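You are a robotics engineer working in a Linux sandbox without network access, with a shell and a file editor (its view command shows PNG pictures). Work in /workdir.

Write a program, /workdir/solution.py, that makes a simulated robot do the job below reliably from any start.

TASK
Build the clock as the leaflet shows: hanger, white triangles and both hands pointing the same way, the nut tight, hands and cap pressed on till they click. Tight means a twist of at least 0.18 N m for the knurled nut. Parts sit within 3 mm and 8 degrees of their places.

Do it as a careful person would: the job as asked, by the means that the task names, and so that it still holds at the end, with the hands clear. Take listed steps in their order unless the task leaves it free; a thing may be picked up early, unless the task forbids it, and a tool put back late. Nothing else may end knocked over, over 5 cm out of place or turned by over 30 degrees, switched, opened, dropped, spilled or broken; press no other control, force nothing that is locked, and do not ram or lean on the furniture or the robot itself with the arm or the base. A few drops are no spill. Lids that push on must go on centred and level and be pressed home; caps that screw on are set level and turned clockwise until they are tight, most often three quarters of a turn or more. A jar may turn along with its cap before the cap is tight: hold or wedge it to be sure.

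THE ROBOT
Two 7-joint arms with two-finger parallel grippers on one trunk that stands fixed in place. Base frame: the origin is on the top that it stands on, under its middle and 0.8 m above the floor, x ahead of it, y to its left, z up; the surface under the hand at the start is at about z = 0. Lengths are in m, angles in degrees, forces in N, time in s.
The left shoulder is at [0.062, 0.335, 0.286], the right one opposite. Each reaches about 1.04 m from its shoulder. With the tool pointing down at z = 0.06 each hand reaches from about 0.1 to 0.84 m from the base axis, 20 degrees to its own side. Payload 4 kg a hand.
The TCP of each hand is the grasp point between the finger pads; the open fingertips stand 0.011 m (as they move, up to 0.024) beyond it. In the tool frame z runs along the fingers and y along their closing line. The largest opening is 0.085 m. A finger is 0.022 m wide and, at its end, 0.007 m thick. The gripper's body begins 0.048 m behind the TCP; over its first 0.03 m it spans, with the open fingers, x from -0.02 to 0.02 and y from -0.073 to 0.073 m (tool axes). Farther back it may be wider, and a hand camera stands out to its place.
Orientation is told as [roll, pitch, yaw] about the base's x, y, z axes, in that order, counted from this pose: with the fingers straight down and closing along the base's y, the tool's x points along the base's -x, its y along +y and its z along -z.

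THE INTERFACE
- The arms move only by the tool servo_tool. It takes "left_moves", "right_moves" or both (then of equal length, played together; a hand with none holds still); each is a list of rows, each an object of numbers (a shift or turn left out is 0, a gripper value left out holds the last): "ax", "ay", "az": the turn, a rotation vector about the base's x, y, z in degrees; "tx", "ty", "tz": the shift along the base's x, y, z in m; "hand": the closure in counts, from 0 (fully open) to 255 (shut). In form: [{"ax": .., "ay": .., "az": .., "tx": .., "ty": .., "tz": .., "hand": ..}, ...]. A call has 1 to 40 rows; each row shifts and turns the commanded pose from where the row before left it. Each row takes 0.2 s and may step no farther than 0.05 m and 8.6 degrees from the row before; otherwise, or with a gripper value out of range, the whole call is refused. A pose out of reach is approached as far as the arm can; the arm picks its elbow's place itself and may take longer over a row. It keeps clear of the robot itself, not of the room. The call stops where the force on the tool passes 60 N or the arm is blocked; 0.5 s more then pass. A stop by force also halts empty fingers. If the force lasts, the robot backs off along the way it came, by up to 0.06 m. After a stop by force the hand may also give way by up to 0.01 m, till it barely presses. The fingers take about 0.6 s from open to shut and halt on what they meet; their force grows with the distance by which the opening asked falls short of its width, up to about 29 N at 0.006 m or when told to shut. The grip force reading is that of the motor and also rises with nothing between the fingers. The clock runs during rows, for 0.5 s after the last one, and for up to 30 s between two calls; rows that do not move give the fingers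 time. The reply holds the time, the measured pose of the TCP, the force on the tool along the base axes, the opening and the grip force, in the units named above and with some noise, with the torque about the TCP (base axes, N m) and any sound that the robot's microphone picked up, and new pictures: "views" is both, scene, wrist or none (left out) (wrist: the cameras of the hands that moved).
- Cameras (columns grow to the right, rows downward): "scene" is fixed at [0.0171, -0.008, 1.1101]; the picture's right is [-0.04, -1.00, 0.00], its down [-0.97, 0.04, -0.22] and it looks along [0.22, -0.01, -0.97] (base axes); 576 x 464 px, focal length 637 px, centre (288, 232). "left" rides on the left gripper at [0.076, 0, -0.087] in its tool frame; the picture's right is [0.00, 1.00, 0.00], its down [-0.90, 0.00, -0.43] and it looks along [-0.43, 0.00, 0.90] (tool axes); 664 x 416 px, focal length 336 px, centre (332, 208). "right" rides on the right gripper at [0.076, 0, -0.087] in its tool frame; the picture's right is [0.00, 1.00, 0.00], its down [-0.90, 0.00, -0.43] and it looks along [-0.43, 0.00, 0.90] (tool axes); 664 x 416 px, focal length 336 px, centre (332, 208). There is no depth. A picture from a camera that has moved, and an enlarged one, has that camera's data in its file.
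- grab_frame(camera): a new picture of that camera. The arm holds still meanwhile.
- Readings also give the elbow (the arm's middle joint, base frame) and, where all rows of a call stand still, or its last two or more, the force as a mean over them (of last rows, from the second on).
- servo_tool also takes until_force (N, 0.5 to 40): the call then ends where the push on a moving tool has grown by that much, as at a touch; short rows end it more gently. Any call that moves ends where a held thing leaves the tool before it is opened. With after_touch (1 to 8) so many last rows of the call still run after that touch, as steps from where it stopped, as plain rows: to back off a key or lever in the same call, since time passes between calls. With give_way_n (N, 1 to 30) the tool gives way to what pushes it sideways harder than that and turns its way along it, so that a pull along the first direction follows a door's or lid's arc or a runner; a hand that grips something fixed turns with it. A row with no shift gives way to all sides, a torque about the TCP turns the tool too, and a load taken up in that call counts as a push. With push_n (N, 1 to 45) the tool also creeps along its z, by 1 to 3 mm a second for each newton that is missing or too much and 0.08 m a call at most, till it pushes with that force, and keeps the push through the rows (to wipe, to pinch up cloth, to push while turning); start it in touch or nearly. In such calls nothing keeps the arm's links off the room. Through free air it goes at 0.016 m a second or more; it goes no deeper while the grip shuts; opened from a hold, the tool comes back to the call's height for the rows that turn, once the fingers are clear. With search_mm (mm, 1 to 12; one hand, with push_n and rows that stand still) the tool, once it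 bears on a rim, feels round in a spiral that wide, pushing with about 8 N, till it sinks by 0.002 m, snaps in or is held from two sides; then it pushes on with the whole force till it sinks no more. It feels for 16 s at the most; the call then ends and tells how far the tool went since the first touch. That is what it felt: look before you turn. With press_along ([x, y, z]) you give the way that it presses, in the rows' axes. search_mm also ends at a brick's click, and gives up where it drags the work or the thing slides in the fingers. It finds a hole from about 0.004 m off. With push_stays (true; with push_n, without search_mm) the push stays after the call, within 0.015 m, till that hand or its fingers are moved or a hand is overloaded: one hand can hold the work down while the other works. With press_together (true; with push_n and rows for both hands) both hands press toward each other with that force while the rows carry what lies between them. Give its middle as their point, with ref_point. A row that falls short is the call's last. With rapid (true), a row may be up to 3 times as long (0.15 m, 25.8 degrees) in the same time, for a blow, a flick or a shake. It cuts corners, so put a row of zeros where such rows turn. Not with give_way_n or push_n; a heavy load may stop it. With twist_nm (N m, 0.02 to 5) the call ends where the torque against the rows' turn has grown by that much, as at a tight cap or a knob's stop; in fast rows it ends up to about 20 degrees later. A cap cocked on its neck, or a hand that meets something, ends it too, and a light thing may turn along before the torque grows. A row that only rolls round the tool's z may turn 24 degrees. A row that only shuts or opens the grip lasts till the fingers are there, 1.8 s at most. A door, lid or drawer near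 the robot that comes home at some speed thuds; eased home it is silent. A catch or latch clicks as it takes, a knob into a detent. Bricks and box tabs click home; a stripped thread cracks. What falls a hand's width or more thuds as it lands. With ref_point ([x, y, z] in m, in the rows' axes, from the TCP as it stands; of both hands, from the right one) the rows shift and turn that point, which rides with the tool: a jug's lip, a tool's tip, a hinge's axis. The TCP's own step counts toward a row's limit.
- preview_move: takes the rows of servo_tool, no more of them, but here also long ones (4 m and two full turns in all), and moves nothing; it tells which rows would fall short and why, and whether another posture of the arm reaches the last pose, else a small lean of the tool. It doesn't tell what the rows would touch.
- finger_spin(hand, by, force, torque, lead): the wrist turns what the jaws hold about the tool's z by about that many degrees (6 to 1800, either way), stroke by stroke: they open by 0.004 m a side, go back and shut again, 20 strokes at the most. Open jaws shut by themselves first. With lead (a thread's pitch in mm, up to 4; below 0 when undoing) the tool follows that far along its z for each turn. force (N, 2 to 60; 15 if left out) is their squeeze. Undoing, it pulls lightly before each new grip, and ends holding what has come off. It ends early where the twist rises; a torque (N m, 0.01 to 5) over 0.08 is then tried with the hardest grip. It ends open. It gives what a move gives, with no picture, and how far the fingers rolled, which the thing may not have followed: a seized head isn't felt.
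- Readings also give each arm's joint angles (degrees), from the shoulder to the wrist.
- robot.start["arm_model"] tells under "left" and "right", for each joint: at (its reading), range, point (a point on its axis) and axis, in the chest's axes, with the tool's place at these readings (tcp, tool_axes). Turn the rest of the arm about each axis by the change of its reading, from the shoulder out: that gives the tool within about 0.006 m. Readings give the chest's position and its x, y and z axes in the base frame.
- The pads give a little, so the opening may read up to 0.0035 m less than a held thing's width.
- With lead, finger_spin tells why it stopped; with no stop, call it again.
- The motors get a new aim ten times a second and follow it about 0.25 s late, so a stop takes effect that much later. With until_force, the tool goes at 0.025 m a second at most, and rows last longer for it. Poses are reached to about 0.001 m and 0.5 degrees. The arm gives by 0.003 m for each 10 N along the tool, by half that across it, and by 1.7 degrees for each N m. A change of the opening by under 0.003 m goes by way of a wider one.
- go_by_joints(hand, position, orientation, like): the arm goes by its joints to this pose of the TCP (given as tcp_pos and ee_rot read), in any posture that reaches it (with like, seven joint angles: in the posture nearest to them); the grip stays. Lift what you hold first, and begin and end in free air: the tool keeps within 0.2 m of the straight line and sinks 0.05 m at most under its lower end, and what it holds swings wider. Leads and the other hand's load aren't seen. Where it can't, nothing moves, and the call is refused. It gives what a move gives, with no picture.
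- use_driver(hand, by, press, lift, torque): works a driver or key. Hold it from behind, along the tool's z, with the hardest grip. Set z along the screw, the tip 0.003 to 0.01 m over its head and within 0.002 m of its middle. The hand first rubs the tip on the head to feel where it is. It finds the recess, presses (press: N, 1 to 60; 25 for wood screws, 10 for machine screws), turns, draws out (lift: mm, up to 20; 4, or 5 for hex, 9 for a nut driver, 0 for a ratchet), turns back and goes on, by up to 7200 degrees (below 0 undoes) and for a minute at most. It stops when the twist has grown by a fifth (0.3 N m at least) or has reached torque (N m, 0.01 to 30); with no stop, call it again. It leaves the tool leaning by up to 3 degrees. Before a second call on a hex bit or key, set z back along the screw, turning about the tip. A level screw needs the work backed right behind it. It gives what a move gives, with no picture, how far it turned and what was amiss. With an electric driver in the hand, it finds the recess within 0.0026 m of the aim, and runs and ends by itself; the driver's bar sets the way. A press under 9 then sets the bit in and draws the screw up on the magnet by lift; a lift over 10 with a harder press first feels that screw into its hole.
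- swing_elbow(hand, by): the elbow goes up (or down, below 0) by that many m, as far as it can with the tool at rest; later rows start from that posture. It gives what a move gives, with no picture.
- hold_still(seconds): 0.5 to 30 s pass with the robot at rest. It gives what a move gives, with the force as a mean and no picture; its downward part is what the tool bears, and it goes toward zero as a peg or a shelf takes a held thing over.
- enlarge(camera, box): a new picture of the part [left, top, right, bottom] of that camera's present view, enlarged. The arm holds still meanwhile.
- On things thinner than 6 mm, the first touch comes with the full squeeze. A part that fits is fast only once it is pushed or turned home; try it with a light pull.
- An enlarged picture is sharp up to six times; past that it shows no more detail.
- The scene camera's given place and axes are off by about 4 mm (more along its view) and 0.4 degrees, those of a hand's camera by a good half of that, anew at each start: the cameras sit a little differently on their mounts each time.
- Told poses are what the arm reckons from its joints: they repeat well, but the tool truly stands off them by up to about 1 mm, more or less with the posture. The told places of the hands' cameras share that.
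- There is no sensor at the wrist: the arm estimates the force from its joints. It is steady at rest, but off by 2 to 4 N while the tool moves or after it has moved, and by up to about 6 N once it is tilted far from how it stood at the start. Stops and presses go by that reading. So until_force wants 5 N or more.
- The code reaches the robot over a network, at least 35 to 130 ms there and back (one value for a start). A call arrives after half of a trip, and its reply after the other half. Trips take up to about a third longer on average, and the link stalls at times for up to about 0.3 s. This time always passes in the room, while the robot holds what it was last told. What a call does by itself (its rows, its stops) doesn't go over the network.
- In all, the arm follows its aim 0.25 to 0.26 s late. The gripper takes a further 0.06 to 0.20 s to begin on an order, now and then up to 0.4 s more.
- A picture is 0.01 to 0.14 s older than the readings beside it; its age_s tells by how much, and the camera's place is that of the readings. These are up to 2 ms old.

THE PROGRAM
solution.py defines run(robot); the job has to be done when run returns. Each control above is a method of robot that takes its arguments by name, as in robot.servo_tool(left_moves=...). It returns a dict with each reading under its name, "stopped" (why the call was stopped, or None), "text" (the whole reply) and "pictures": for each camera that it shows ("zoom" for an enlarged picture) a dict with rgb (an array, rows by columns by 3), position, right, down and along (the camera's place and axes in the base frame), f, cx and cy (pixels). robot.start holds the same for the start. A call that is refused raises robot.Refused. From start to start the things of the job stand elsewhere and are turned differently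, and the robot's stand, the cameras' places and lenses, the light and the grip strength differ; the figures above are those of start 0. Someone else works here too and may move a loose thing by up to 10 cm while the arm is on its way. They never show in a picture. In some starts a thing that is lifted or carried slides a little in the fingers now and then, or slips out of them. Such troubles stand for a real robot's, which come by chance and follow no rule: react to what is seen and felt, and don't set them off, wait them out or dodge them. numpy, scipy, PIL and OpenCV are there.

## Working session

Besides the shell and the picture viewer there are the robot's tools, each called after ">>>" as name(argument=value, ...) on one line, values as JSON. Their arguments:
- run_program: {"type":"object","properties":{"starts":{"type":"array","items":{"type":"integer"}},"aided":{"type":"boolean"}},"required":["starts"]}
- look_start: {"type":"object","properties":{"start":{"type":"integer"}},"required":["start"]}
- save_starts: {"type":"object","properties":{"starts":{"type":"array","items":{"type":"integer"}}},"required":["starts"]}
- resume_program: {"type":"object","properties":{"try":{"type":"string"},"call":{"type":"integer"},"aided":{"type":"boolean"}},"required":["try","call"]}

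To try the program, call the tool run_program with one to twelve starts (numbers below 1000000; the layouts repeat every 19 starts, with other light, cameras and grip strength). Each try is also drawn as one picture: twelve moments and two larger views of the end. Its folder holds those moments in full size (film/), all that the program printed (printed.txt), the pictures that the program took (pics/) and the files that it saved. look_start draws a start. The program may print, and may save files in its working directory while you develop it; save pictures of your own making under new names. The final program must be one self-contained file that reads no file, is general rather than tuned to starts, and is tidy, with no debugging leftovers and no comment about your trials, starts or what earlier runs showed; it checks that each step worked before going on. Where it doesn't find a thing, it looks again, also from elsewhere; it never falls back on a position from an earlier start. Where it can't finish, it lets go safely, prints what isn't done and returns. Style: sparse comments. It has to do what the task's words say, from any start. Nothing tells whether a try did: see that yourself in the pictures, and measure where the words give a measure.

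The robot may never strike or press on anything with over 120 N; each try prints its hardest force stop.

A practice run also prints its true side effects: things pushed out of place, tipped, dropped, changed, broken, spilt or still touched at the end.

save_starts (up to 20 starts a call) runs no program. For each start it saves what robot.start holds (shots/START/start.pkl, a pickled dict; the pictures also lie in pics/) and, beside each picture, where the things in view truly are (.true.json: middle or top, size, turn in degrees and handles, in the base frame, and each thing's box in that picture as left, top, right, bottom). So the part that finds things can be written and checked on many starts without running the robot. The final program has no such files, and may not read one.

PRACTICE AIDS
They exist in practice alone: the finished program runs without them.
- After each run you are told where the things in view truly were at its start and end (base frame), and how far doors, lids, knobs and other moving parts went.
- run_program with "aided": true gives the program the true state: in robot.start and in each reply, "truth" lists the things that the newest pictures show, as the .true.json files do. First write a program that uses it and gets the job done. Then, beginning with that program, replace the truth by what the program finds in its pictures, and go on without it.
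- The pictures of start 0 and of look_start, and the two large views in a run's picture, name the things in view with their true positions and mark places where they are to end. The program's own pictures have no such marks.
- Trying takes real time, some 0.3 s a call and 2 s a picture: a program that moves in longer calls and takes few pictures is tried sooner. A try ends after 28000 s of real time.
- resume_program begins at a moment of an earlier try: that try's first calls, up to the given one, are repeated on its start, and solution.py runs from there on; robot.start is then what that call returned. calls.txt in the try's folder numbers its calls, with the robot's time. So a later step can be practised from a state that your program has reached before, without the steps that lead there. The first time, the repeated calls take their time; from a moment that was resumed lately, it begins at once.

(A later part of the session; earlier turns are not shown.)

```bash
cd /workdir && cat src/d_bench.py
```

```text
# ---------------------------------------------------------------- what stands on the bench

@dataclass
class Solid:
    """A box, or if round an upright oval cylinder."""
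    pose: Pose
    half: np.ndarray
    round: bool = False

    def distance(self, points):
        local = np.abs(self.pose.local(points))
        over = local - self.half
        if self.round:
            k, slope = (np.hypot(*(local[:, :2] / self.half[:2] ** n).T) + 1e-9 for n in (1, 2))
            over = np.c_[k * (k - 1) / slope, over[:, 2]]
        return np.linalg.norm(np.maximum(over, 0), axis=1) + np.minimum(over.max(1), 0)


def block(frame, x, y, half_x, half_y, bottom, top, round=False):
    return Solid(frame @ Pose(vec(x, y, (bottom + top) / 2)), vec(half_x, half_y, (top - bottom) / 2), round)


def distance(solids, points):
    return np.min([s.distance(points) for s in solids] + [np.ones(len(points))], 0)


BASE = Pose(np.zeros(3))
TABLE = block(BASE, 0, 0, 2, 2, -1, 0)
MAST = [block(BASE, 0, 0, .053, .053, 0, .09, True), block(BASE, -.01, 0, .087, .036, .075, .11),
        block(BASE, .012, 0, .035, .035, 0, 1.2, True)]


@dataclass(eq=False)
class Part:
    kind: Kind
    pose: Pose
    support: float = 1.0
    placed: bool = False

    middle = property(lambda self: self.pose(self.kind.middle))
    trust = property(lambda self: self.support - .15 * (10 < self.pose.tilt < 170) + self.placed)

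    def solids(self):
        kind, spare = self.kind, .001 if self.placed else .003
        r = kind.width / 2 + spare
        solids = [block(self.pose, 0, 0, r, r, 0, kind.height, True)]
        if kind.length:
            solids.append(block(self.pose, kind.length / 2, 0, kind.length / 2, .012 if kind is HANGER else .006, 0, .002))
        return solids


class Clutter:
    """Cups, pots and tools beside the board: space is free where some picture shows bare table behind it."""
    CORNER, CELL, SIZE = vec(.14, -.6, .004), .006, (76, 200, 16)

    def __init__(self):
        self.seen, self.free = np.zeros((2, *self.SIZE), bool)
        self.room = np.ones(self.SIZE, np.float32)

    def carve(self, view, board):
        cells = self.CORNER + self.CELL * np.moveaxis(np.indices(self.SIZE), 0, -1).reshape(-1, 3)
        bare = cv2.morphologyEx(view.colours['table'].astype(np.uint8), cv2.MORPH_OPEN, np.ones((3, 3), np.uint8))
        bare = cv2.morphologyEx(bare, cv2.MORPH_CLOSE, cv2.getStructuringElement(cv2.MORPH_ELLIPSE, (19, 19)))
        pixels = view.project(cells)
        x, y, _ = board.pose.local(cells).T
        shown = view.shows(pixels) & (board.distance(cells * (1, 1, 0)) > .004) & ((x < 0) | (np.abs(y) > .24))
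        u, v = pixels[shown].astype(int).T
        self.seen.flat[shown] = True
        self.free.flat[np.flatnonzero(shown)[bare[v, u] > 0]] = True
        solid = np.logical_and.accumulate(self.seen & ~self.free, 2)
        self.room = (ndimage.distance_transform_edt(~solid) * self.CELL).astype(np.float32)

    def distance(self, points):
        cells = (points - self.CORNER) / self.CELL
        inside = np.clip(cells, 0, np.array(self.SIZE) - 1)
        return self.room[tuple(np.round(inside).astype(int).T)] + self.CELL * np.linalg.norm(cells - inside, axis=1)


class Bench:
    """The kit's board and all that is known to lie about; frame is the foot of the movement's shaft."""

    def __init__(self, frame):
        self.frame = frame
        self.face = frame @ Pose(vec(.065, .2, FACE_BOTTOM))
        self.clutter = Clutter()
        self.parts = [Part(kind, frame @ Pose(vec(x, y, BLOCK_TOP), turn(Z, 90)))
                      for kind, x, y in ((HANGER, .118, -.058), (RUBBER, -.118, .08), (STEEL, -.118, .015))]

    board = property(lambda self: block(self.frame, 0, .05, .155, .26, -.01, BOARD_TOP))

    def seat(self, z):
        return self.frame @ Pose(z * Z)

    def floors(self):
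        """Surfaces whose height is known well, so that fingertips may come close."""
        return [TABLE, self.board] + [block(self.frame, *b, 0, BLOCK_TOP) for b in (
            (.118, -.035, .007, .03), (-.118, .08, .012, .014), (-.118, .015, .007, .013))]

    def fixtures(self, face=None):
        f, face = self.frame, face or self.face
        leaflet = f @ Pose(vec(.16, .06, 0), turn(Y, 23))
        return [block(f, 0, 0, .041, .063, 0, MOVEMENT_TOP), block(f, 0, 0, .004, .004, 0, .103, True),
                *(block(f, .0235, y, .0045, .0015, 0, .057) for y in (-.014, .014)),
                *(block(f, 0, y, .041, .006, 0, FACE_BOTTOM) for y in (-.057, .057)),
                *(block(f, x, -.175, .008, .008, 0, .019, True) for x in (-.06, -.01, .04, .09)),
                block(f, .065, .2, .028, .048, 0, FACE_BOTTOM), block(face, 0, 0, .072, .105, 0, .006, True),
                block(leaflet, .08, 0, .08, .22, 0, .295), *MAST]

    def things(self, but=None, face=None):
        return self.fixtures(face) + [s for part in self.parts if part is not but for s in part.solids()]

    def levels(self):
        """Heights at which something flat could lie, each with the solid that it would lie on."""
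        stacked = [s for part in self.parts if part.placed for s in part.solids()]
        return [(s.pose.p[2] + s.half[2], s) for s in self.floors() + self.fixtures()[:-4] + stacked]

    def bears(self, solid, kind, pose):
        """Whether a part could lie flat on the solid at this pose, clear of all that stands higher."""
        feet = pose(np.array([kind.middle, kind.middle + kind.length / 2 * X]))
        higher = [s for s in self.floors() + self.fixtures() if s.pose.p[2] + s.half[2] > feet[0, 2] and s.half[0] > .005]
        return (solid.distance(feet - kind.middle).min() < .003
                and distance(higher, pose(kind.points) * (1, 1, 0) + feet[0, 2] * Z).min() > -.003)

    def on_shaft(self, p):
        return norm((p - self.frame.p)[:2]) < .008

    def loose(self, kind):
        return [part for part in self.parts if part.kind is kind and not part.placed]

    def could_lie_at(self, p):
        x, y, _ = self.frame.local(p)
        return -.04 < p[0] and abs(p[1]) < .52 and x < (.175 if abs(y - .06) < .21 else .24)

    def could_rest(self, part):
        """Whether a part seen at this pose would lie on something, and not inside it."""
        points = part.pose(part.kind.points)
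        room = distance(self.floors() + self.things(), points).min()
        return distance(self.floors() + self.fixtures(), part.middle[None])[0] > -.0045 and room < .006

    def free_spots(self, size):
        """Level places with room round them, clear of the face both before and after it is fitted."""
        spots = self.frame(np.array([(x, y, BOARD_TOP) for x in np.arange(-.12, .121, .02)
                                     for y in np.arange(-.18, .281, .02)]))
        solids = self.things() + self.floors()[2:] + [block(pose, 0, 0, .085, .118, -.1, .1, True)
                                                      for pose in (self.seat(0), self.face)]
        room = distance(solids, spots + .005 * Z)
        return [(spot, r) for spot, r in zip(spots, room) if r > size]


# ---------------------------------------------------------------- choosing a grip

@dataclass
class Grasp:
    arm: Arm
    pose: Pose
    opening: float
    direct: bool
    cost: float

    def back(self, by):
        return self.pose.p - by * self.pose.R[:, 2]

    @property
    def hover(self):
        return self.back(float(np.clip((.115 - self.pose.p[2]) / -self.pose.R[2, 2], .09, .18)))


def effort(arm, p, R):
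    """The cost of bringing an arm to a pose, and the joint angles there."""
    options = [(strain + np.abs(q - arm.q)[:6].max() / 200 + abs(q[6] - arm.q[6]) / 500, q)
               for strain, q in arm.postures(p, R)]
    return min(options, key=lambda o: o[0], default=(math.inf, None))


def crowding(bench, solids, pose, opening, spared):
    """The cost of having the hand at a pose: infinite if it would touch a known thing, high if near the clutter."""
    points, room = gripper(opening)
    points, spare = pose(points), 1
    for solid in solids:
        spare = min(spare, (solid.distance(points) - room).min())
        if spare < -.002:
            return math.inf
    if (distance(bench.floors(), points) - room).min() < 0:
        return math.inf
    away = np.linalg.norm(points - spared, axis=1) > .022
    clutter = (bench.clutter.distance(points) - room)[away].min()
    return np.interp(spare, (-.002, -.0002, 0, .002, .01), (16, 9, 2.2, .8, 0)) + 6 * np.clip(1 - clutter / .012, 0, 1.5)


def plan_grasp(bench, arms, part, goal=None, shunned=(), face=None, present=None):
    """The best way to take a part. A direct grip runs along its axis, fit for assembly; any other is for moving it.
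    present: a grasp that a hand already stands ready for."""
    kind, pose = part.kind, part.pose
    centre = pose(vec(.004 * (kind is HANGER), 0, np.mean(kind.grip)))
    solids = sorted((s.distance(centre[None])[0], i, s) for i, s in enumerate(bench.things(part, face)))
    solids = [s for far, _, s in solids if far < (.36 if s.pose.p[2] > .04 else .12)]
    ways = []
    for spin in range(0, 360, 180 if kind is HANGER else 10):
        leans = range(-165, 181, 15) if spin % 20 == 0 or pose.tilt > 10 else ()
        for lean, roll in [(a, b) for a in (0, 9, -9) for b in (0, 5, -5)] + [(a, 0) for a in leans if a]:
            R = pose.R @ tool(spin, lean) @ turn(X, roll)
            slant, askew = angle(-R[:, 2], Z), abs(R[2, 1])
            cost = slant / 60 + 3 * askew + abs(math.sin(math.radians(spin))) * bool(kind.length)
            cost += abs(lean) / 12 if abs(lean) < 10 else 4 + max(abs(lean) - 60, 0) / 20 + abs(lean) / 100
            cost += abs(roll) / 8 + .6 * (present is not None and norm(turn_between(present.pose.R, R)) > 4)
            if slant <= 71 and askew < (.8 if abs(lean) < 10 else .3):
                ways.append((cost, spin, abs(lean) < 10, R))
    best = None
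    for cost, spin, direct, R in sorted(ways, key=lambda w: w[0]):
        if best and cost > best.cost:
            break
        if any(norm(p - centre) < .02 and norm(turn_between(R, bad)) < 25 for p, bad in shunned):
            continue
        able = [arm for arm in arms if arm.postures(centre - .02 * R[:, 2], R) and (
            not (direct and goal and kind.length) or arm.postures(goal.p + .03 * Z, goal.R @ tool(spin)))]
        grip = able and fit_fingers(bench, solids, kind, centre, R, direct)
        if not grip:
            continue
        extra, tool_pose, opening = grip
        hidden = distance(solids, np.linspace(centre + .01 * Z, tool_pose(vec(.076, 0, -.13)), 30)).min() < 0
        for arm in able:
            grasp = Grasp(arm, tool_pose, opening, direct, cost + extra + 2 * hidden)
            grasp.cost += effort(arm, grasp.hover, R)[0] + .4 * arm.parked + max(-.8 * arm.side * centre[1], 0)
            if grasp.cost < (best.cost if best else math.inf):
                best = grasp
    return best


def fit_fingers(bench, solids, kind, centre, R, direct):
    """Where on the pads the part should lie so that the hand clears everything: a cost, the tool's pose, the opening."""
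    way_out = np.linspace(centre + .012 * Z, centre - .07 * R[:, 2], 8)
    if not bench.on_shaft(centre) and distance(solids, way_out).min() < min(kind.width / 2, .007):
        return None
    deepest = np.mean(kind.grip) - kind.tips if direct else .005
    shallowest = deepest - min(.0035, kind.grip[1] - kind.tips - .0011) if direct else .0015
    floors, best = bench.floors(), None
    for extra, spare in ((0, .013), (.7, .007)):
        opening = round(kind.width + spare, 4)
        corners = np.array([(x, side * (gap / 2 + y), tip_length(gap)) for x in np.linspace(-.011, .011, 9)
                            for side in (1, -1) for y in (0, .007) for gap in (kind.width, opening)])
        for x in (0, .003, -.003, .006, -.006) + (.0085, -.0085) * (not direct):
            if best and best[0] < extra + abs(x) * 130:
                continue
            poses = [(h, Pose(centre - R @ vec(x, 0, tip_length(kind.width) - h), R))
                     for h in np.linspace(deepest, shallowest, 5)]
            poses = [(h, pose) for h, pose in poses if distance(floors, pose(corners)).min() > .0007]
            for h, pose in poses[::2] if direct else poses[:1]:
                crowded = crowding(bench, solids, pose, opening, centre)
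                cost = extra + abs(x) * 130 + (deepest - h) * (900 if kind is STEEL else 250) + crowded
                if cost < (best[0] if best else math.inf):
                    best = cost, pose, opening
                if crowded < 3:
                    break
    return best


def plan_set_down(bench, arm, kind, held, tried):
    """The tool's pose for letting go of a part on a free spot, as near to upright as the hand can turn it."""
    opening = round(kind.width + .008, 4)
    points = gripper(opening)[0]
    stable = (0, 47, 90) if kind is STUD else (0, 90)
    ways = []
    for lean in np.arange(-44, 68, .5):
        R = tool(0, lean)
        tilt = angle(R @ held.axis, Z)
        foot, hand = (held(kind.points) @ R[2]).min(), ((points @ R[2]) - gripper(opening)[1]).min()
        drop = max(0, foot - hand)
        tipping = kind is STUD and tilt < 20
        ways.append((tilt / 45 + min(abs(tilt - s) for s in stable) / 10 + drop / (.0005 if tipping else .004),
                     lean, min(foot, hand)))
    _, lean, low = min(ways)
    options = []
    for spot, room in bench.free_spots(.02):
        for yaw in range(0, 360, 30):
            R = tool(yaw, lean)
            p = at_height(spot - R @ held(kind.middle), spot[2] - low)
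            cost = norm(p - arm.p) * 3 + 40 * max(0, .05 - room) + angle(R[:, 0], arm.R[:, 0]) / 200
            options.append((cost + sum(norm(p - q) < .04 for q in tried), p, R))
    solids, best = bench.things(), (math.inf, None)
    for cost, p, R in sorted(options, key=lambda o: o[0]):
        if cost > best[0]:
            break
        part = Pose(p, R)(held(kind.points))
        on_board = bench.board.distance(part * (1, 1, 0) + (BOARD_TOP - .008) * Z).max() < -.005
        if on_board and distance(solids + bench.floors()[2:], part).min() > .008 and arm.postures(p, R):
            cost += effort(arm, p + .1 * Z, R)[0] + crowding(bench, solids, Pose(p + .001 * Z, R), opening, p)
            best = min(best, (cost, Pose(p, R)), key=lambda b: b[0])
    return best[1]
```

```bash
cd /workdir && cat src/e_hands.py
```

```text
# ---------------------------------------------------------------- moving about, looking and handling

class Slipped(Failed):
    """The part is no longer between the fingers."""


SURE = .68


def along_sight(view, hand, pose, middle, before, may_slide):
    """One camera hardly tells how far off a held part is. It is taken to lie as deep in the fingers as before,
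    unless the picture shows it shifted the way it would slide, or at a quite different size."""
    seen = pose(middle)
    ray = unit(seen - view.camera.p)
    down = unit(hand.R @ (-hand.R[2] * (1, 0, 1)))
    across = down - ray * (down @ ray)
    shift = (seen - before) @ unit(across)
    if may_slide and shift > .0008 and norm(across) > .3:
        before = before + down * shift / norm(across)
    change = (before - seen) @ hand.axis
    return Pose(pose.p + ray * change / (ray @ hand.axis), pose.R) if abs(change) < .005 else pose


class Hands:
    def __init__(self, robot):
        self.link = Link(robot)
        self.arms = [Arm(self.link, name) for name in ('left', 'right')]
        self.bench = None
        self.shunned = []

    def other(self, arm):
        return self.arms[arm is self.arms[0]]

    # moving

    def is_clear(self, arm, pose, solids):
        points = pose(np.r_[gripper(round(arm.gap, 2))[0][::3], arm.load])
        if self.bench is None:
            return points[:, 2].min() > .29
        return (points[:, 2].min() > .088 and distance(solids, points).min() > .014
                and self.bench.clutter.distance(points).min() > .02)

    def route(self, arm, goal, q):
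        """The way the joints would take by turning evenly, raised or pushed out where something stands in it."""
        start, solids = Pose(arm.aim, arm.aim_R), self.bench.things() if self.bench else []
        n = max(2, math.ceil(np.abs(q - arm.q).max() / 7), math.ceil(norm(goal.p - start.p) / .025))
        shares = np.linspace(0, 1, n + 1)
        path = [Pose(*arm.forward(arm.q + t * (q - arm.q))[:2]) for t in shares]
        misses = [np.r_[want.p - got.p, turn_between(got.R, want.R)] for want, got in ((start, path[0]), (goal, path[-1]))]
        fixes = [(1 - t) * misses[0] + t * misses[1] for t in shares]
        path = [Pose(pose.p + fix[:3], turn(fix[3:]) @ pose.R) for pose, fix in zip(path, fixes)]
        detours = [way * k * .015 for way in (Z, X) for k in range(17)]
        lifts = np.array([next((d for d in detours if self.is_clear(arm, Pose(pose.p + d, pose.R), solids)), 0 * Z)
                          for pose in path])
        lifts = ndimage.uniform_filter1d(ndimage.maximum_filter1d(lifts, 5, 0), 3, 0)
        return [Pose(pose.p + lift, pose.R) for pose, lift in zip(path, lifts)] + [goal]

    def travel(self, arm, p, R):
        q = effort(arm, p, R)[1]
        if q is None:
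            return False
        if arm.follow(self.route(arm, Pose(p, R), q)):
            arm.trim()
            return True
        self.check_grip(arm)
        arm.line(at_height(arm.p, max(arm.p[2], .24)))
        above = at_height(p, max(p[2], .24))
        q = effort(arm, above, R)[1]
        arrived = q is not None and arm.swing(above, R, q) and arm.line(p)
        self.check_grip(arm)
        return arrived

    def perch(self, arm, p, yaws, lean=0):
        """Brings the hand to a place, turned whichever of the given ways is easiest."""
        turns = sorted((tool(yaw, lean) for yaw in yaws), key=lambda R: effort(arm, p, R)[0])
        return any(self.travel(arm, p, R) for R in turns[:3])

    def park(self, arm):
        if not arm.parked:
            arm.parked = self.perch(arm, vec(.19, .55 * arm.side, .34), arm.side * vec(150, 90, 30))

    def use(self, arm):
        self.park(self.other(arm))
        return arm

    def nearest_arm(self, p):
        return max(self.arms, key=lambda arm: arm.side * p[1] - .08 * arm.parked)

    def check_grip(self, arm):
        if len(arm.load) and arm.gap < arm.least_gap:
            raise Slipped

    # looking

    def look(self, arm, at=None, span=.06, under_face=False):
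        view = arm.look(at, span)
        if arm.ground is None and at is None:
            arm.ground = view.table_tint
        for link in finger_links(round(arm.gap, 3)):
            view.hide(arm.pose(link))
        if under_face:
            view.hide(self.bench.face(np.concatenate([np.c_[oval(.073, .106), np.full(28, z)] for z in (0, .006)])))
        return view

    def recognise(self, view, kind, middle, radius):
        """Finds a part in an enlarged picture; one that lies flat is put at the height of what it lies on."""
        fit = identify(view, kind, middle, radius)
        pose = fit.pose
        if kind.two_sided and pose.tilt > 90:
            pose = pose @ Pose(kind.height * Z, turn(X, 180))
        if not kind.length:
            pose = Pose(pose.p, align(Z, pose.axis))
        if fit.support < .4 or 10 < pose.tilt < (180 if kind.length else 170):
            centre = pose(kind.middle)
            return Fit(pose, fit.support * (centre[2] > -.008), fit.gain)
        R = pose.upright().R if pose.tilt < 90 else turn(X, 180)
        centre = pose(kind.middle)
        rests = [(solid, Pose(view.on_level(view.project(centre), z + kind.height / 2) - R @ kind.middle, R))
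                 for z, solid in self.bench.levels()]
        rests = [rest for solid, rest in rests if self.bench.bears(solid, kind, rest)]
        if rests:
            rest = min(rests, key=lambda rest: abs(rest(kind.middle)[2] - centre[2]))
            flat = refine([view], kind.shape, rest, (3, 3, .1, 0, 0, 5 * bool(kind.length)))
            near = abs(rest(kind.middle)[2] - centre[2]) < .025 * norm(centre - view.camera.p) + .002
            if near or flat.support > .85 * fit.support:
                return flat
        return Fit(pose, .85 * fit.support, fit.gain)

    def scan(self, arm, kinds, on_face=False, alone=.5):
        """Takes a wide picture, and an enlarged one of each patch in it that might be a part not yet found."""
        bench, close_ups = self.bench, []
        view = self.look(arm, under_face=not on_face)
        for kind in sorted(kinds, key=lambda k: -k.size):
            extent = .4 * kind.length, 1.4 * (kind.length + kind.width + kind.height / 2)
            for p in blobs(view, kind.colours, kind.area, extent, .07 if on_face else .012, 0 if on_face else alone):
                known = [s for part in bench.parts if part.trust > SURE for s in part.solids()]
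                if not self.missing(kind) or not bench.could_lie_at(p) or distance(known + MAST, p[None])[0] < .005:
                    continue
                if on_face and norm((p - bench.frame.p)[:2]) > .11:
                    continue
                close = next((c for at, c in close_ups if norm(at - p) < .01), None)
                if close is None:
                    close = self.look(arm, p, .085, not on_face)
                    close_ups.append((p, close))
                fit = self.recognise(close, kind, p, .008 + .55 * kind.length)
                print(f'   scan {kind.name} {p.round(3)} s{fit.support:.2f} g{fit.gain:.0f} t{fit.pose.tilt:.0f}')  #dbg
                part = Part(kind, fit.pose, fit.support)
                if fit.support > .6 and fit.gain > 12 and bench.could_rest(part):
                    self.note(part)
        return view

    def note(self, part):
        """Enters a part in the list, which keeps of each kind only as many as the kit has, the likeliest ones."""
        kept = [p for p in self.bench.parts if p is not part and (p.placed or norm(p.middle - part.middle) > .008)]
        same = sorted((p for p in kept + [part] if p.kind is part.kind), key=lambda p: -p.trust)
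        self.bench.parts = [p for p in kept + [part] if p not in same[LOOSE.get(part.kind, 1):]]

    def missing(self, kind, trust=SURE):
        return sum(part.kind is kind and part.trust > trust for part in self.bench.parts) < LOOSE.get(kind, 1)

    def search(self, kind, around):
        """Looks for a part that is not where it was, first close by and then all over the bench."""
        near = at_height(np.clip(around, (.2, -.4, 0), (self.bench.frame.p[0] + .1, .4, 1)), .27)
        stands = [(near, yaw, False) for yaw in (0, 180)] + [(at_height(self.bench.frame.p, .25), 180, True)]
        stands += [(vec(x, y, .32), yaw, False) for y in sorted((-.3, -.1, .1, .3), key=lambda y: abs(y - around[1]))
                   for x, yaw in ((.19, 0), (.39, 180))]
        stands += [(self.bench.face(vec(x, y, .1)), yaw, False)
                   for x, y, yaw in ((-.1, 0, 0), (0, -.13, 90), (0, .13, -90), (.07, 0, 180))]
        for p, yaw, on_face in stands:
            arm = self.use(self.nearest_arm(p))
            arm.set_gap(.085)
            if self.perch(arm, p, (yaw, yaw + 25, yaw - 25), 8 * (yaw == 0)):
                self.scan(arm, [kind], on_face, .2)
            if not self.missing(kind):
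                break
        return not self.missing(kind, 0)

    def spot(self, arm, part):
        """A fresh look at a part from close by; False if it isn't there."""
        kind = part.kind
        view = self.look(arm, part.pose(kind.middle + kind.length / 3 * X), .045 + .8 * kind.length,
                         part.middle[2] < self.bench.face.p[2])
        fit = self.recognise(view, kind, part.middle, .016)
        print(f'   spot {kind.name} {fit.pose.p.round(4)} s{fit.support:.2f} t{fit.pose.tilt:.0f}')  #dbg
        DEBUG('spot', view, kind.shape, fit)  #dbg
        if fit.support > .5:
            part.pose, part.support = fit.pose, fit.support
            self.note(part)
        return fit.support > .5

    def in_hand(self, arm, kind, held, lifted=True):
        """Where the part now sits in the tool's axes."""
        self.check_grip(arm)
        view = arm.look(arm.pose(held(kind.middle + kind.length / 3 * X)), .04 + .7 * kind.length)
        hand, pivot = arm.pose, Pose(held(kind.middle))
        swings = [turn(Y, a) @ turn(held.axis, b) for a in (0, -10, 10, -22, 22, -36, 36)
                  for b in ((0, -4, 4, -9, 9) if kind.length else (0,))]
        poses = [hand @ Pose(pivot.p, R) @ pivot.inverse() @ held for R in swings]
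        starts = sweep(view, kind.shape, poses[:1], .006) + sweep(view, kind.shape, poses[1:], .008)[:2]
        spin = 8 * bool(kind.length)
        steady = refine([view], kind.shape, starts[0][1], (4, .5, 1, 0, 0, spin), frame=hand.R)
        free = max((refine([view], kind.shape, pose, (4, .5, 3, .5, 10, spin), frame=hand.R) for _, pose in starts),
                   key=lambda fit: fit.gain)
        turned = angle(free.pose.axis, steady.pose.axis) > 3 and free.support > steady.support + .04
        fit = free if turned else steady
        a, b, was = hand.inverse() @ steady.pose, hand.inverse() @ free.pose, held  #dbg
        if fit.support > .45:
            pose = along_sight(view, hand, fit.pose, kind.middle, hand(pivot.p), lifted)
            if kind.bore:
                start = sweep(view, kind.bore, [pose], .002, .0002)[0][1]
                hole = refine([view], kind.bore, start, (1, 1, .1, 0, 0, 0), (.5, .4, .3), hand.R)
                pose = hole.pose if hole.support > .5 else pose
            held = hand.inverse() @ pose
        print(f'   hand {kind.name} was {(was.p*1e3).round(1)} now {(held.p*1e3).round(1)} steady z{a.p[2]*1e3:.1f} s{steady.support:.2f} free z{b.p[2]*1e3:.1f} s{free.support:.2f} turn {angle(a.axis, b.axis):.1f}{"!" * bool(turned)} gap {arm.gap}')  #dbg
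        DEBUG('hand', view, kind.shape, Fit(hand @ held, fit.support))  #dbg
        arm.load, arm.holding = held(kind.points), (kind, held)
        return held

    # handling

    def pick(self, part, goal=None):
        """Takes a part up. Returns the grasp and the part's pose in the tool, or None if it must be tried anew."""
        kind, grasp = part.kind, None
        for _ in range(4):
            before, grasp = grasp, plan_grasp(self.bench, self.arms, part, goal, self.shunned, present=grasp)
            if grasp is None:
                return self.make_room(part)
            arm = self.use(grasp.arm)
            print(f'  grasp {kind.name} {arm.name} cost {grasp.cost:.1f} direct {grasp.direct} slant {angle(-grasp.pose.axis, Z):.0f} yaw {grasp.pose.yaw:.0f} open {grasp.opening} p {grasp.pose.p.round(4)}')  #dbg
            if before and before.arm is arm and norm(turn_between(before.pose.R, grasp.pose.R)) < 25:
                break
            arm.set_gap(grasp.opening)
            if not self.travel(arm, grasp.hover, grasp.pose.R):
                return self.shun(part, grasp)
            if not self.spot(arm, part):
                return self.miss(part, grasp)
        else:
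            return None
        if grasp.opening != before.opening:
            arm.set_gap(grasp.opening)
        if not (arm.line(grasp.hover, grasp.pose.R) and arm.can_go(grasp.pose.p) and arm.line(grasp.back(.035))):
            arm.line(grasp.hover)
            return self.shun(part, grasp)
        planned = part.pose
        if not self.spot(arm, part) or norm(part.pose.p - planned.p) > .005 or angle(part.pose.axis, planned.axis) > 12:
            arm.line(grasp.hover)
            return None
        grasp.pose = part.pose @ planned.inverse() @ grasp.pose
        way = grasp.pose.axis
        arm.trim()
        creep({arm: grasp.pose}, way, [.012])
        thin = kind.height < .005 and (arm.pose(tip_length(kind.width) * Z) + .012 * way - part.pose.p)[2] > kind.tips + .002
        if arm.touch_down(grasp.back(-.003 * thin) - arm.aim, 7, .009):
            if (grasp.pose.p - arm.p) @ way > .003:
                arm.line(grasp.hover)
                return self.shun(part, grasp)
            arm.shift(-way * .0015)
        arm.set_gap(kind.width - kind.squeeze)
        held = arm.pose.inverse() @ part.pose
        axis = unit(held.axis * (1, 0, 1))
        R = align(held.axis, axis) @ held.R
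        held = Pose(held(kind.middle) * (1, 0, 1) - R @ kind.middle, R)
        arm.load, arm.holding, arm.least_gap = held(kind.points), (kind, held), kind.width - .7 * kind.squeeze
        print(f'   gripped gap {arm.gap} force {arm.reading("grasp_force")} at {(arm.p - grasp.pose.p).round(4)}')  #dbg
        if not arm.least_gap < arm.gap < kind.width + .003:
            self.let_go(arm, grasp.opening, grasp.hover)
            return None
        self.bench.parts.remove(part)
        held = self.in_hand(arm, kind, held, lifted=False)
        if self.bench.on_shaft(part.middle):
            arm.shift((SHAFT_TOP + .01 - part.pose.p[2]) * Z, step=.004)
        else:
            arm.line(grasp.back(.012), step=.006) and arm.line(grasp.hover, step=.03)
        return grasp, self.in_hand(arm, kind, held)

    def shun(self, part, grasp):
        print('  shun')  #dbg
        self.shunned.append((part.middle, grasp.pose.R))

    def miss(self, part, grasp):
        self.shun(part, grasp)
        self.bench.parts.remove(part)
        self.search(part.kind, part.middle)

    def make_room(self, part):
        """No grip is free: moves the nearest loose neighbour away, or lets the shunned grips be tried again."""
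        near = [p for p in self.bench.parts if p is not part and not p.placed and p.kind in LOOSE
                and distance(p.solids(), part.middle[None])[0] < .05
                and plan_grasp(self.bench, self.arms, p, shunned=self.shunned)]
        if near:
            self.move_aside(min(near, key=lambda p: distance(p.solids(), part.middle[None])[0]))
        elif self.shunned:
            self.shunned = []
        else:
            raise Failed(f'the {part.kind.name} lies where no hand can take it')

    def let_go(self, arm, gap, back_to):
        arm.load = arm.load[:0]
        arm.set_gap(gap)
        arm.line(arm.aim + .012 * unit(back_to - arm.aim), step=.006)
        arm.line(back_to)

    def set_down(self, arm, kind, held):
        tried = []
        while len(tried) < 5 and (pose := plan_set_down(self.bench, arm, kind, held, tried)):
            tried.append(pose.p)
            if not (self.travel(arm, pose.p + .1 * Z, pose.R) and arm.can_go(pose.p)):
                continue
            before, held = held, self.in_hand(arm, kind, held)
            if angle(before.axis, held.axis) > 5 and len(tried) < 3:
                continue
            sag = max(0, pose(before(kind.points))[:, 2].min() - pose(held(kind.points))[:, 2].min())
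            arm.line(pose.p + (.006 + sag) * Z, step=.03)
            self.check_grip(arm)
            if arm.touch_down(-(.008 + sag) * Z, 5):
                arm.shift(.0013 * Z)
            self.note(Part(kind, arm.pose @ held))
            print(f'  set down {kind.name} {(arm.pose @ held).p.round(4)} tilt {(arm.pose @ held).tilt:.0f} short {(arm.p - pose.p)[2]:.4f}')  #dbg
            self.let_go(arm, kind.width + .012, arm.aim - .04 * pose.axis + .07 * Z)
            return
        raise Failed(f'no free place for the {kind.name}')

    def recover(self, kind):
        """After a slip: looks for the part from where it fell."""
        arm = next(arm for arm in self.arms if len(arm.load))
        print(f'the {kind.name} slipped out of the {arm.name} hand')
        arm.load, fell = arm.load[:0], arm.p
        arm.sync()
        arm.line(at_height(arm.p, max(arm.p[2], .15)))
        self.search(kind, fell)

    def move_aside(self, part):
        try:
            if taken := self.pick(part):
                self.set_down(taken[0].arm, part.kind, taken[1])
        except Slipped:
            self.recover(part.kind)

    def fetch(self, kind, goal):
        """Gets a part into a hand, gripped along its axis; one that lies badly is first set down better."""
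        for _ in range(12):
            if not self.bench.loose(kind) and not self.search(kind, goal.p):
                raise Failed(f'the {kind.name} is nowhere to be seen')
            part = min(self.bench.loose(kind), key=lambda p: norm(p.middle - goal.p) + (p.trust < SURE))
            if taken := self.pick(part, goal):
                grasp, held = taken
                if grasp.direct:
                    return grasp.arm, held
                self.set_down(grasp.arm, kind, held)
        raise Failed(f'the {kind.name} could not be picked up')
```

```bash
cd /workdir && sed -n 1,330p src/f_job.py
```

```text
# ---------------------------------------------------------------- the job

SEATS = {HANGER: MOVEMENT_TOP, RUBBER: .055, STEEL: FACE_TOP, NUT: .074, HOUR: .0772, MINUTE: .088, CAP: .0985}
TIGHT_SPOTS = {STUD: FACE_TOP, HOUR: HOUR_SHAFT_TOP, MINUTE: SHAFT_TOP, CAP: SHAFT_TOP}
FLAT, CLICKING = (HANGER, RUBBER, STEEL), (HOUR, MINUTE, CAP)
NUT_TWIST, ENOUGH_TWIST = .3, .2
NUDGES = [(0, 0), (1, 0), (-1, 0), (0, 1), (0, -1), (1.8, 0), (-1.8, 0), (1, 1.3), (-1, -1.3), (-1, 1.3), (1, -1.3)]


class Builder(Hands):
    def __init__(self, robot):
        super().__init__(robot)
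        self.shaft = {}
        self.target = MOVEMENT

    def steps(self):
        return [('finding the parts', self.survey),
                ('hanger', lambda: self.stack(HANGER)),
                ('rubber washer', lambda: self.stack(RUBBER)),
                ('clearing round the movement', self.clear_the_way),
                ('face', self.fit_face),
                ('steel washer', lambda: self.stack(STEEL)),
                ('knurled nut', lambda: self.stack(NUT)),
                ('tightening the nut', self.tighten),
                *((f'stud {i + 1}', lambda hole=hole: self.plug(hole)) for i, hole in enumerate(STUD_HOLES)),
                ('hour hand', lambda: self.stack(HOUR)),
                ('minute hand', lambda: self.stack(MINUTE)),
                ('cap', lambda: self.stack(CAP)),
                ('last check', self.inspect)]

    # getting to know the bench

    def survey(self):
        self.link.move_together({arm: (at_height(arm.p, max(arm.p[2], .36)), arm.R) for arm in self.arms})
        for arm in self.arms:
            self.use(arm)
            self.bench = self.bench or Bench(self.find_movement(arm))
            self.calibrate(arm, self.bench.frame)
            if arm is self.arms[0]:
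                self.bench = Bench(self.shaft[arm])
            for x, yaw, lean in ((.17, 0, 8), (.39, 180, 0)):
                if self.perch(arm, vec(x, .19 * arm.side, .335), [yaw], lean):
                    self.bench.clutter.carve(self.scan(arm, LOOSE), self.bench.board)
        for part in self.bench.parts: print('  part', part.kind.name, part.pose.p.round(4), round(part.pose.tilt), round(part.support, 2))  #dbg

    def find_movement(self, arm):
        for x, y, yaw in ((.37, 0, 180), (.37, .15, 180), (.37, -.12, 180), (.27, .1, 0), (.3, -.1, 0)):
            if not self.perch(arm, vec(x, y, .335), [yaw]):
                continue
            view = self.look(arm)
            for p in sorted(blobs(view, ['dark'], (1200, 5500), (.04, .1), MOVEMENT_TOP), key=lambda p: abs(p[1])):
                close = self.look(arm, p, .11)
                spins = [Pose(p, turn(Z, a)) for a in range(0, 360, 6)]
                fit = refine([close], MOVEMENT, sweep(close, MOVEMENT, spins, .02, .001)[0][1], (9, 9, 9, .3, .3, 5))
                print(f'   movement {p.round(3)} {fit.pose.p.round(3)} s{fit.support:.2f}')  #dbg
                if fit.support > .55 and fit.gain > 25:
                    return Pose(at_height(fit.pose.p, 0), fit.pose.upright().R)
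        raise Failed('the movement is nowhere to be seen')

    def calibrate(self, arm, frame):
        """Learns how the camera sits on the hand, from views of the movement from opposite sides and from above."""
        top = frame @ Pose(MOVEMENT_TOP * Z)
        views, poses = [], []
        for turned in (0, 25, -25):
            for back, yaw in ((.07, 180), (0, 180), (0, 0)):
                R = frame.R @ tool(yaw + turned)
                p = top.p + .105 * Z - back * R[:, 0]
                if self.travel(arm, p, R):
                    self.link.call('hold_still', seconds=1)
                    at_rest = arm.pose
                    view = self.look(arm, top(vec(.008, 0, .012)), .078)
                    arm.brackets.append(at_rest.inverse() @ view.told)
                    fit = refine([view], MOVEMENT, sweep(view, MOVEMENT, [top], .014)[0][1], (12, 12, 12, .3, .3, 5))
                    if fit.support > .5:
                        views.append(view)
                        poses.append(fit.pose)
            if len(views) >= 3:
                arm.mount, top = calibrate(views, MOVEMENT, poses)
                self.shaft[arm] = Pose(at_height(top.p, 0), top.R)
                print('  mount', (arm.mount * [1e3, 1e3, 1e3, 1, 1, 1]).round(2), top.p.round(4), round(top.yaw, 2), [(b.p * 1e3).round(1) for b in arm.brackets])  #dbg
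                return
        raise Failed(f'the {arm.name} camera cannot make out the movement')

    def clear_the_way(self):
        """Moves the loose parts that the face would put out of reach."""
        home = self.bench.seat(FACE_BOTTOM)
        for _ in range(12):
            covered = next((part for part in self.bench.parts if not part.placed and part.kind in LOOSE
                            and not self.stays_in_reach(part, home)), None)
            if covered is None:
                return
            self.move_aside(covered)

    def stays_in_reach(self, part, face):
        beside = block(face, 0, 0, .072, .105, -1, 1, True).distance(part.middle[None])[0]
        if not .012 < beside < .06:
            return beside > .012
        now, later = (plan_grasp(self.bench, self.arms, part, face=pose) for pose in (self.bench.face, face))
        return now is None or later is not None and later.cost < now.cost + 2

    # putting parts in their places

    def stack(self, kind):
        """Puts a part over the shaft."""
        def sight(arm):
            top = self.shaft[arm] @ Pose(MOVEMENT_TOP * Z)
            view = self.look(arm, top.p + (.025 if self.target is MOVEMENT else .04) * Z,
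                             .075 if self.target is MOVEMENT else .04)
            start = sweep(view, self.target, [top], .008, .0003)[0][1]
            fit = refine([view], self.target, start, (3, 3, .1, 0, 0, 2 * (self.target is MOVEMENT)), (.6, .4, .25, .2))
            print(f'   shaft {((fit.pose.p - top.p) * 1e3).round(2)} yaw {fit.pose.yaw:.2f} s{fit.support:.2f}')  #dbg
            DEBUG('shaft', view, self.target, fit)  #dbg
            if fit.support > .45:
                self.move_shaft(arm, fit.pose)
            return self.shaft[arm] @ Pose(SEATS[kind] * Z)

        self.install(kind, self.bench.seat(SEATS[kind]), sight)
        if kind in (HOUR, MINUTE):
            self.target = shaft_above(SEATS[kind] + kind.height, hub=True)

    def move_shaft(self, arm, top):
        """The movement has play in its cradle and the board can slide, so the newest sight of the shaft holds."""
        change = Pose(at_height(top.p, 0), top.R) @ self.shaft[arm].inverse()
        self.shaft = {a: change @ pose for a, pose in self.shaft.items()}
        self.bench.frame = Pose(change(self.bench.frame.p), self.bench.frame.R)

    def plug(self, hole):
        def sight(arm):
            guess = self.bench.face @ Pose(hole)
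            return self.see_hole(arm, self.bench.face, hole) or guess

        self.install(STUD, self.bench.face @ Pose(hole), sight)

    def install(self, kind, goal, sight):
        for _ in range(7):
            try:
                arm, held = self.fetch(kind, goal)
                spin = self.best_spin(arm, kind, held, goal)
                place = goal @ spin @ held.inverse()
                above = place.p + (SHAFT_TOP + .014 - goal.p[2]) * Z
                aside = place.R @ vec(-.05, .03 * bool(kind.length), 0)
                if not any(self.travel(arm, above + share * aside, place.R) for share in (1, .5)):
                    self.set_down(arm, kind, held)
                    continue
                goal = sight(arm)
                self.link.sounds.clear()
                if self.insert(arm, kind, held, goal @ spin) and self.confirm(arm, kind, goal):
                    return
            except Slipped:
                self.recover(kind)
        raise Failed(f'the {kind.name} would not go into its place')

    def best_spin(self, arm, kind, held, goal):
        """How a round part is best turned about its axis for putting it in."""
        solids, options = self.bench.things(), []
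        for spin in range(0, 360, 360 if kind.length else 15):
            spin = Pose(0 * Z, turn(Z, spin))
            place = goal @ spin @ held.inverse()
            cost = sum(effort(arm, place.p + d, place.R)[0] for d in (0 * Z, .05 * Z - .05 * place.R[:, 0]))
            cost += min(5, crowding(self.bench, solids, Pose(place.p + .005 * Z, place.R), kind.width + .008, goal.p))
            if kind is NUT:
                cost += abs(wrap(place.yaw - self.first_stroke(arm))) / 20
            options.append((cost, spin))
        return min(options, key=lambda o: o[0])[1]

    def insert(self, arm, kind, held, goal):
        """Lowers the held part and lets go; if it catches, tries again a little to one side.
        False if it had to be set down instead."""
        entry = TIGHT_SPOTS.get(kind, BUSH_TOP)
        clear = (FACE_TOP if kind is STUD else SHAFT_TOP) + .008
        for tries, nudge in enumerate(NUDGES):
            held = self.in_hand(arm, kind, held)
            place = goal @ held.inverse()
            tips = held.local(tip_length(kind.width) * Z)
            if angle(-place.axis, Z) > 16 or not kind.tips - .004 < tips[2] < kind.grip[1] + .001 or abs(tips[0]) > .012:
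                break
            p = place.p + place.R @ vec(*nudge, 0) / 1000
            if not tries:
                arm.line(at_height(p, arm.aim[2]), place.R)
                arm.trim()
                if clear > entry + .009:
                    creep({arm: Pose(p + (clear - goal.p[2]) * Z, place.R)}, steps=[0])
            self.check_grip(arm)
            lowest = p[2] + max(0, -tips[2]) * (kind in (HANGER, STEEL))
            if creep({arm: Pose(p + (entry + .0015 - goal.p[2]) * Z, place.R)}):
                off = arm.p - p  #dbg
                arm.stir_down(.005, .0008)
                print(f'   stir from {(off[:2] * 1e3).round(2)} to {(arm.p - p + goal.p - entry * Z)[2] * 1e3:.1f} F {arm.force} gap {arm.gap}')  #dbg
                if kind is not STUD:
                    way = arm.aim[2] - lowest
                    arm.touch_down(-(way + .002) * Z, expected=way - .0015)
            short = arm.p[2] - lowest
            print(f'   insert {nudge} short {short * 1e3:.1f} rise {(lowest - p[2]) * 1e3:.1f} off {((arm.p - p)[:2] * 1e3).round(2)} F {arm.force} gap {arm.gap} {self.link.sounds}')  #dbg
            down = short < (.004 if kind is STUD else .0025)
            if kind in CLICKING and (down or self.clicked(kind)):
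                self.press_on(arm, kind, p[2])
            elif down and kind is NUT and angle(-place.axis, Z) < 3:
                self.spin_nut(arm, 360)
            hung = kind in FLAT and short + goal.p[2] < BUSH_TOP + .005 and tries >= (kind is not RUBBER) * 2
            if down or hung or self.clicked(kind) or arm.gap < arm.least_gap:
                self.let_go(arm, kind.width + .009, at_height(arm.aim, .15))
                return True
            arm.line(at_height(arm.aim, p[2] + entry + .009 - goal.p[2]))
        if kind in FLAT and (arm.pose @ held).p[2] < SHAFT_TOP - .003:
            self.let_go(arm, kind.width + .009, at_height(arm.aim, .15))
            return True
        arm.line(at_height(arm.aim, place.p[2] + SHAFT_TOP + .014 - goal.p[2]))
        self.set_down(arm, kind, held)
        return False

    def clicked(self, kind):
        return kind in CLICKING and any('snap' in sound or 'click' in sound for sound in self.link.sounds)

    def press_on(self, arm, kind, seat):
        """Presses until the part clicks. The push stays: a clock that is lifted and dropped throws its studs."""
        level = min(arm.p[2], seat)
        arm.trim()
        for depth in (.0015, .003, .0045):
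            arm.line(at_height(arm.aim, level - depth), step=.001)
            print(f'   press {depth} at {(arm.p[2] - seat) * 1e3:.1f} F {arm.force} {self.link.sounds}')  #dbg
            if self.clicked(kind):
                return

    def press_home(self, arm, kind, pose):
        """Presses with the fingertips on top of a part that is on the shaft but has not clicked."""
        gap = .0075 * (kind is not CAP)
        arm.set_gap(gap)
        R = align(arm.aim_R[:, 2], -Z) @ arm.aim_R
        top = pose.p + (kind.height + tip_length(gap)) * Z
        if self.travel(arm, at_height(top, .16), R):
            creep({arm: Pose(top + .004 * Z, R)}, steps=(.012, .005, 0))
            for depth in np.arange(.001, .0081, .001):
                pushed = not arm.line(at_height(arm.aim, top[2] - depth), step=.001, until_force=25)
                print(f'   home {depth:.3f} at {(arm.p[2] - top[2]) * 1e3:.1f} F {arm.force} {self.link.sounds}')  #dbg
                if pushed or self.clicked(kind):
                    break
            arm.shift(.012 * Z, step=.002)
        arm.line(at_height(arm.aim, .15))
        arm.set_gap(kind.width + .015)

    def seated(self, arm, kind, goal):
        """Looks whether the part lies level and fully down in its place; if so, gives its pose."""
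        view = self.look(arm, goal(kind.middle + kind.length / 3 * X), .05 + .7 * kind.length)
        fits, spin, play = [], 4 * bool(kind.length), .9 if kind.height < .005 else .5
        turns = range(-40, 41, 2) if kind in (HOUR, MINUTE) else range(-2 * spin, 2 * spin + 1, 2)
        for lift in (0, .004, .008, .012, .02):
            poses = [Pose(goal.p + lift * Z, goal.R @ turn(Z, a)) for a in turns]
            fits.append(refine([view], kind.shape, sweep(view, kind.shape, poses, play / 1000, .0003)[0][1],
                               (play, play, .3, .3, .3, spin), (1, .8, .6, .4, .25, .25)))
        fit = max(fits, key=lambda f: f.support + .08 * (f is fits[0]))
        off, askew = goal.local(fit.pose.p), wrap(fit.pose.yaw - goal.yaw)
        print(f'  seated {kind.name} off {(off * 1e3).round(1)} yaw {askew:.1f} tilt {fit.pose.tilt:.1f}', np.round([f.support for f in fits], 2))  #dbg
        DEBUG('seated', view, kind.shape, fit)  #dbg
        if fit is fits[0] and fit.support > .4 and norm(off) < .003 and (kind is not HANGER or abs(askew) < 6):
            return fit.pose

    def look_down_on(self, arm, kind, goal):
        middle = goal(kind.middle + kind.length / 3 * X)
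        arm.line(at_height(middle, max(goal.p[2] + .075, .145)) + .012 * arm.aim_R[:, 0] * (1, 1, 0))
        return self.seated(arm, kind, goal)

    def tamp(self, arm, kind, goal):
        """Works a flat part that hangs on the bush down, with a fingertip on either side of the shaft."""
        arm.set_gap(.0115)
        R = align(arm.aim_R[:, 2], -Z) @ arm.aim_R
        over = at_height(goal.p, BUSH_TOP + kind.height + .003 + tip_length(.0115))
        way = BUSH_TOP + .003 - goal.p[2]
        if self.travel(arm, at_height(over, .16), R):
            for radius in (.0014, .0007, .002):
                creep({arm: Pose(over, R)}, steps=(.012, .006, .003, 0))
                arm.stir_down(.007, radius)
                arm.touch_down(at_height(arm.aim, over[2] - way - .001) - arm.aim, 8)
                print(f'   tamp {radius} short {(arm.p[2] - over[2] + way) * 1e3:.1f} F {arm.force}')  #dbg
                if arm.p[2] < over[2] - way + .003:
                    break
        arm.line(at_height(arm.aim, .15))
        arm.set_gap(kind.width + .015)

    def take_hold(self, arm, kind, goal):
        """Grips a part that sits on the shaft, without lifting it."""
        arm.set_gap(kind.width + .009)
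        R = align(arm.aim_R[:, 2], -Z) @ arm.aim_R
        p = goal.p + (kind.tips + .001 + tip_length(kind.width)) * Z
        if not (self.travel(arm, at_height(p, .16), R) and creep({arm: Pose(p, R)}, steps=(.014, .005, 0))):
            raise Failed(f'the {kind.name} is out of reach on the shaft')
        arm.set_gap(kind.width - kind.squeeze)

    def point_hand(self, arm, kind, pose, yaw):
        """Turns a clock hand on its shaft until it points the given way."""
        for _ in range(5):
            error = wrap(yaw - pose.yaw)
            if abs(error) < 3:
                break
            self.take_hold(arm, kind, pose)
            arm.trim()
            arm.shift(-.001 * Z)
            arm.line(arm.aim, turn(Z, error) @ arm.aim_R)
            self.let_go(arm, kind.width + .009, at_height(arm.aim, .15))
            turned = Pose(pose.p, turn(Z, yaw))
            pose = self.look_down_on(arm, kind, turned) or turned
        return pose

    def confirm(self, arm, kind, goal):
        pose = self.look_down_on(arm, kind, goal)
        if not pose and kind in FLAT:
            self.tamp(arm, kind, goal)
            pose = self.look_down_on(arm, kind, goal)
        if pose and kind in CLICKING and not self.clicked(kind):
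            self.press_home(arm, kind, pose)
            if not self.clicked(kind):
                print(f'the {kind.name} is pressed home, but no click was heard')
            pose = self.look_down_on(arm, kind, goal)
        if self.clicked(kind):
            pose = pose or goal
        if pose:
            if kind in (HOUR, MINUTE):
                pose = self.point_hand(arm, kind, pose, goal.yaw)
            self.note(Part(kind, pose, placed=True))
            return True
        view = self.look(arm, goal(kind.middle) + .008 * Z, .07 + kind.length)
        fit = self.recognise(view, kind, goal(kind.middle) + .008 * Z, .025)
        if fit.support > .5:
            self.note(Part(kind, fit.pose, fit.support))
        return False

    def inspect(self):
        """Puts back any stud that has jumped out of its hole, and sees that the hands point the right way."""
        bench = self.bench
        for _ in range(4):
```

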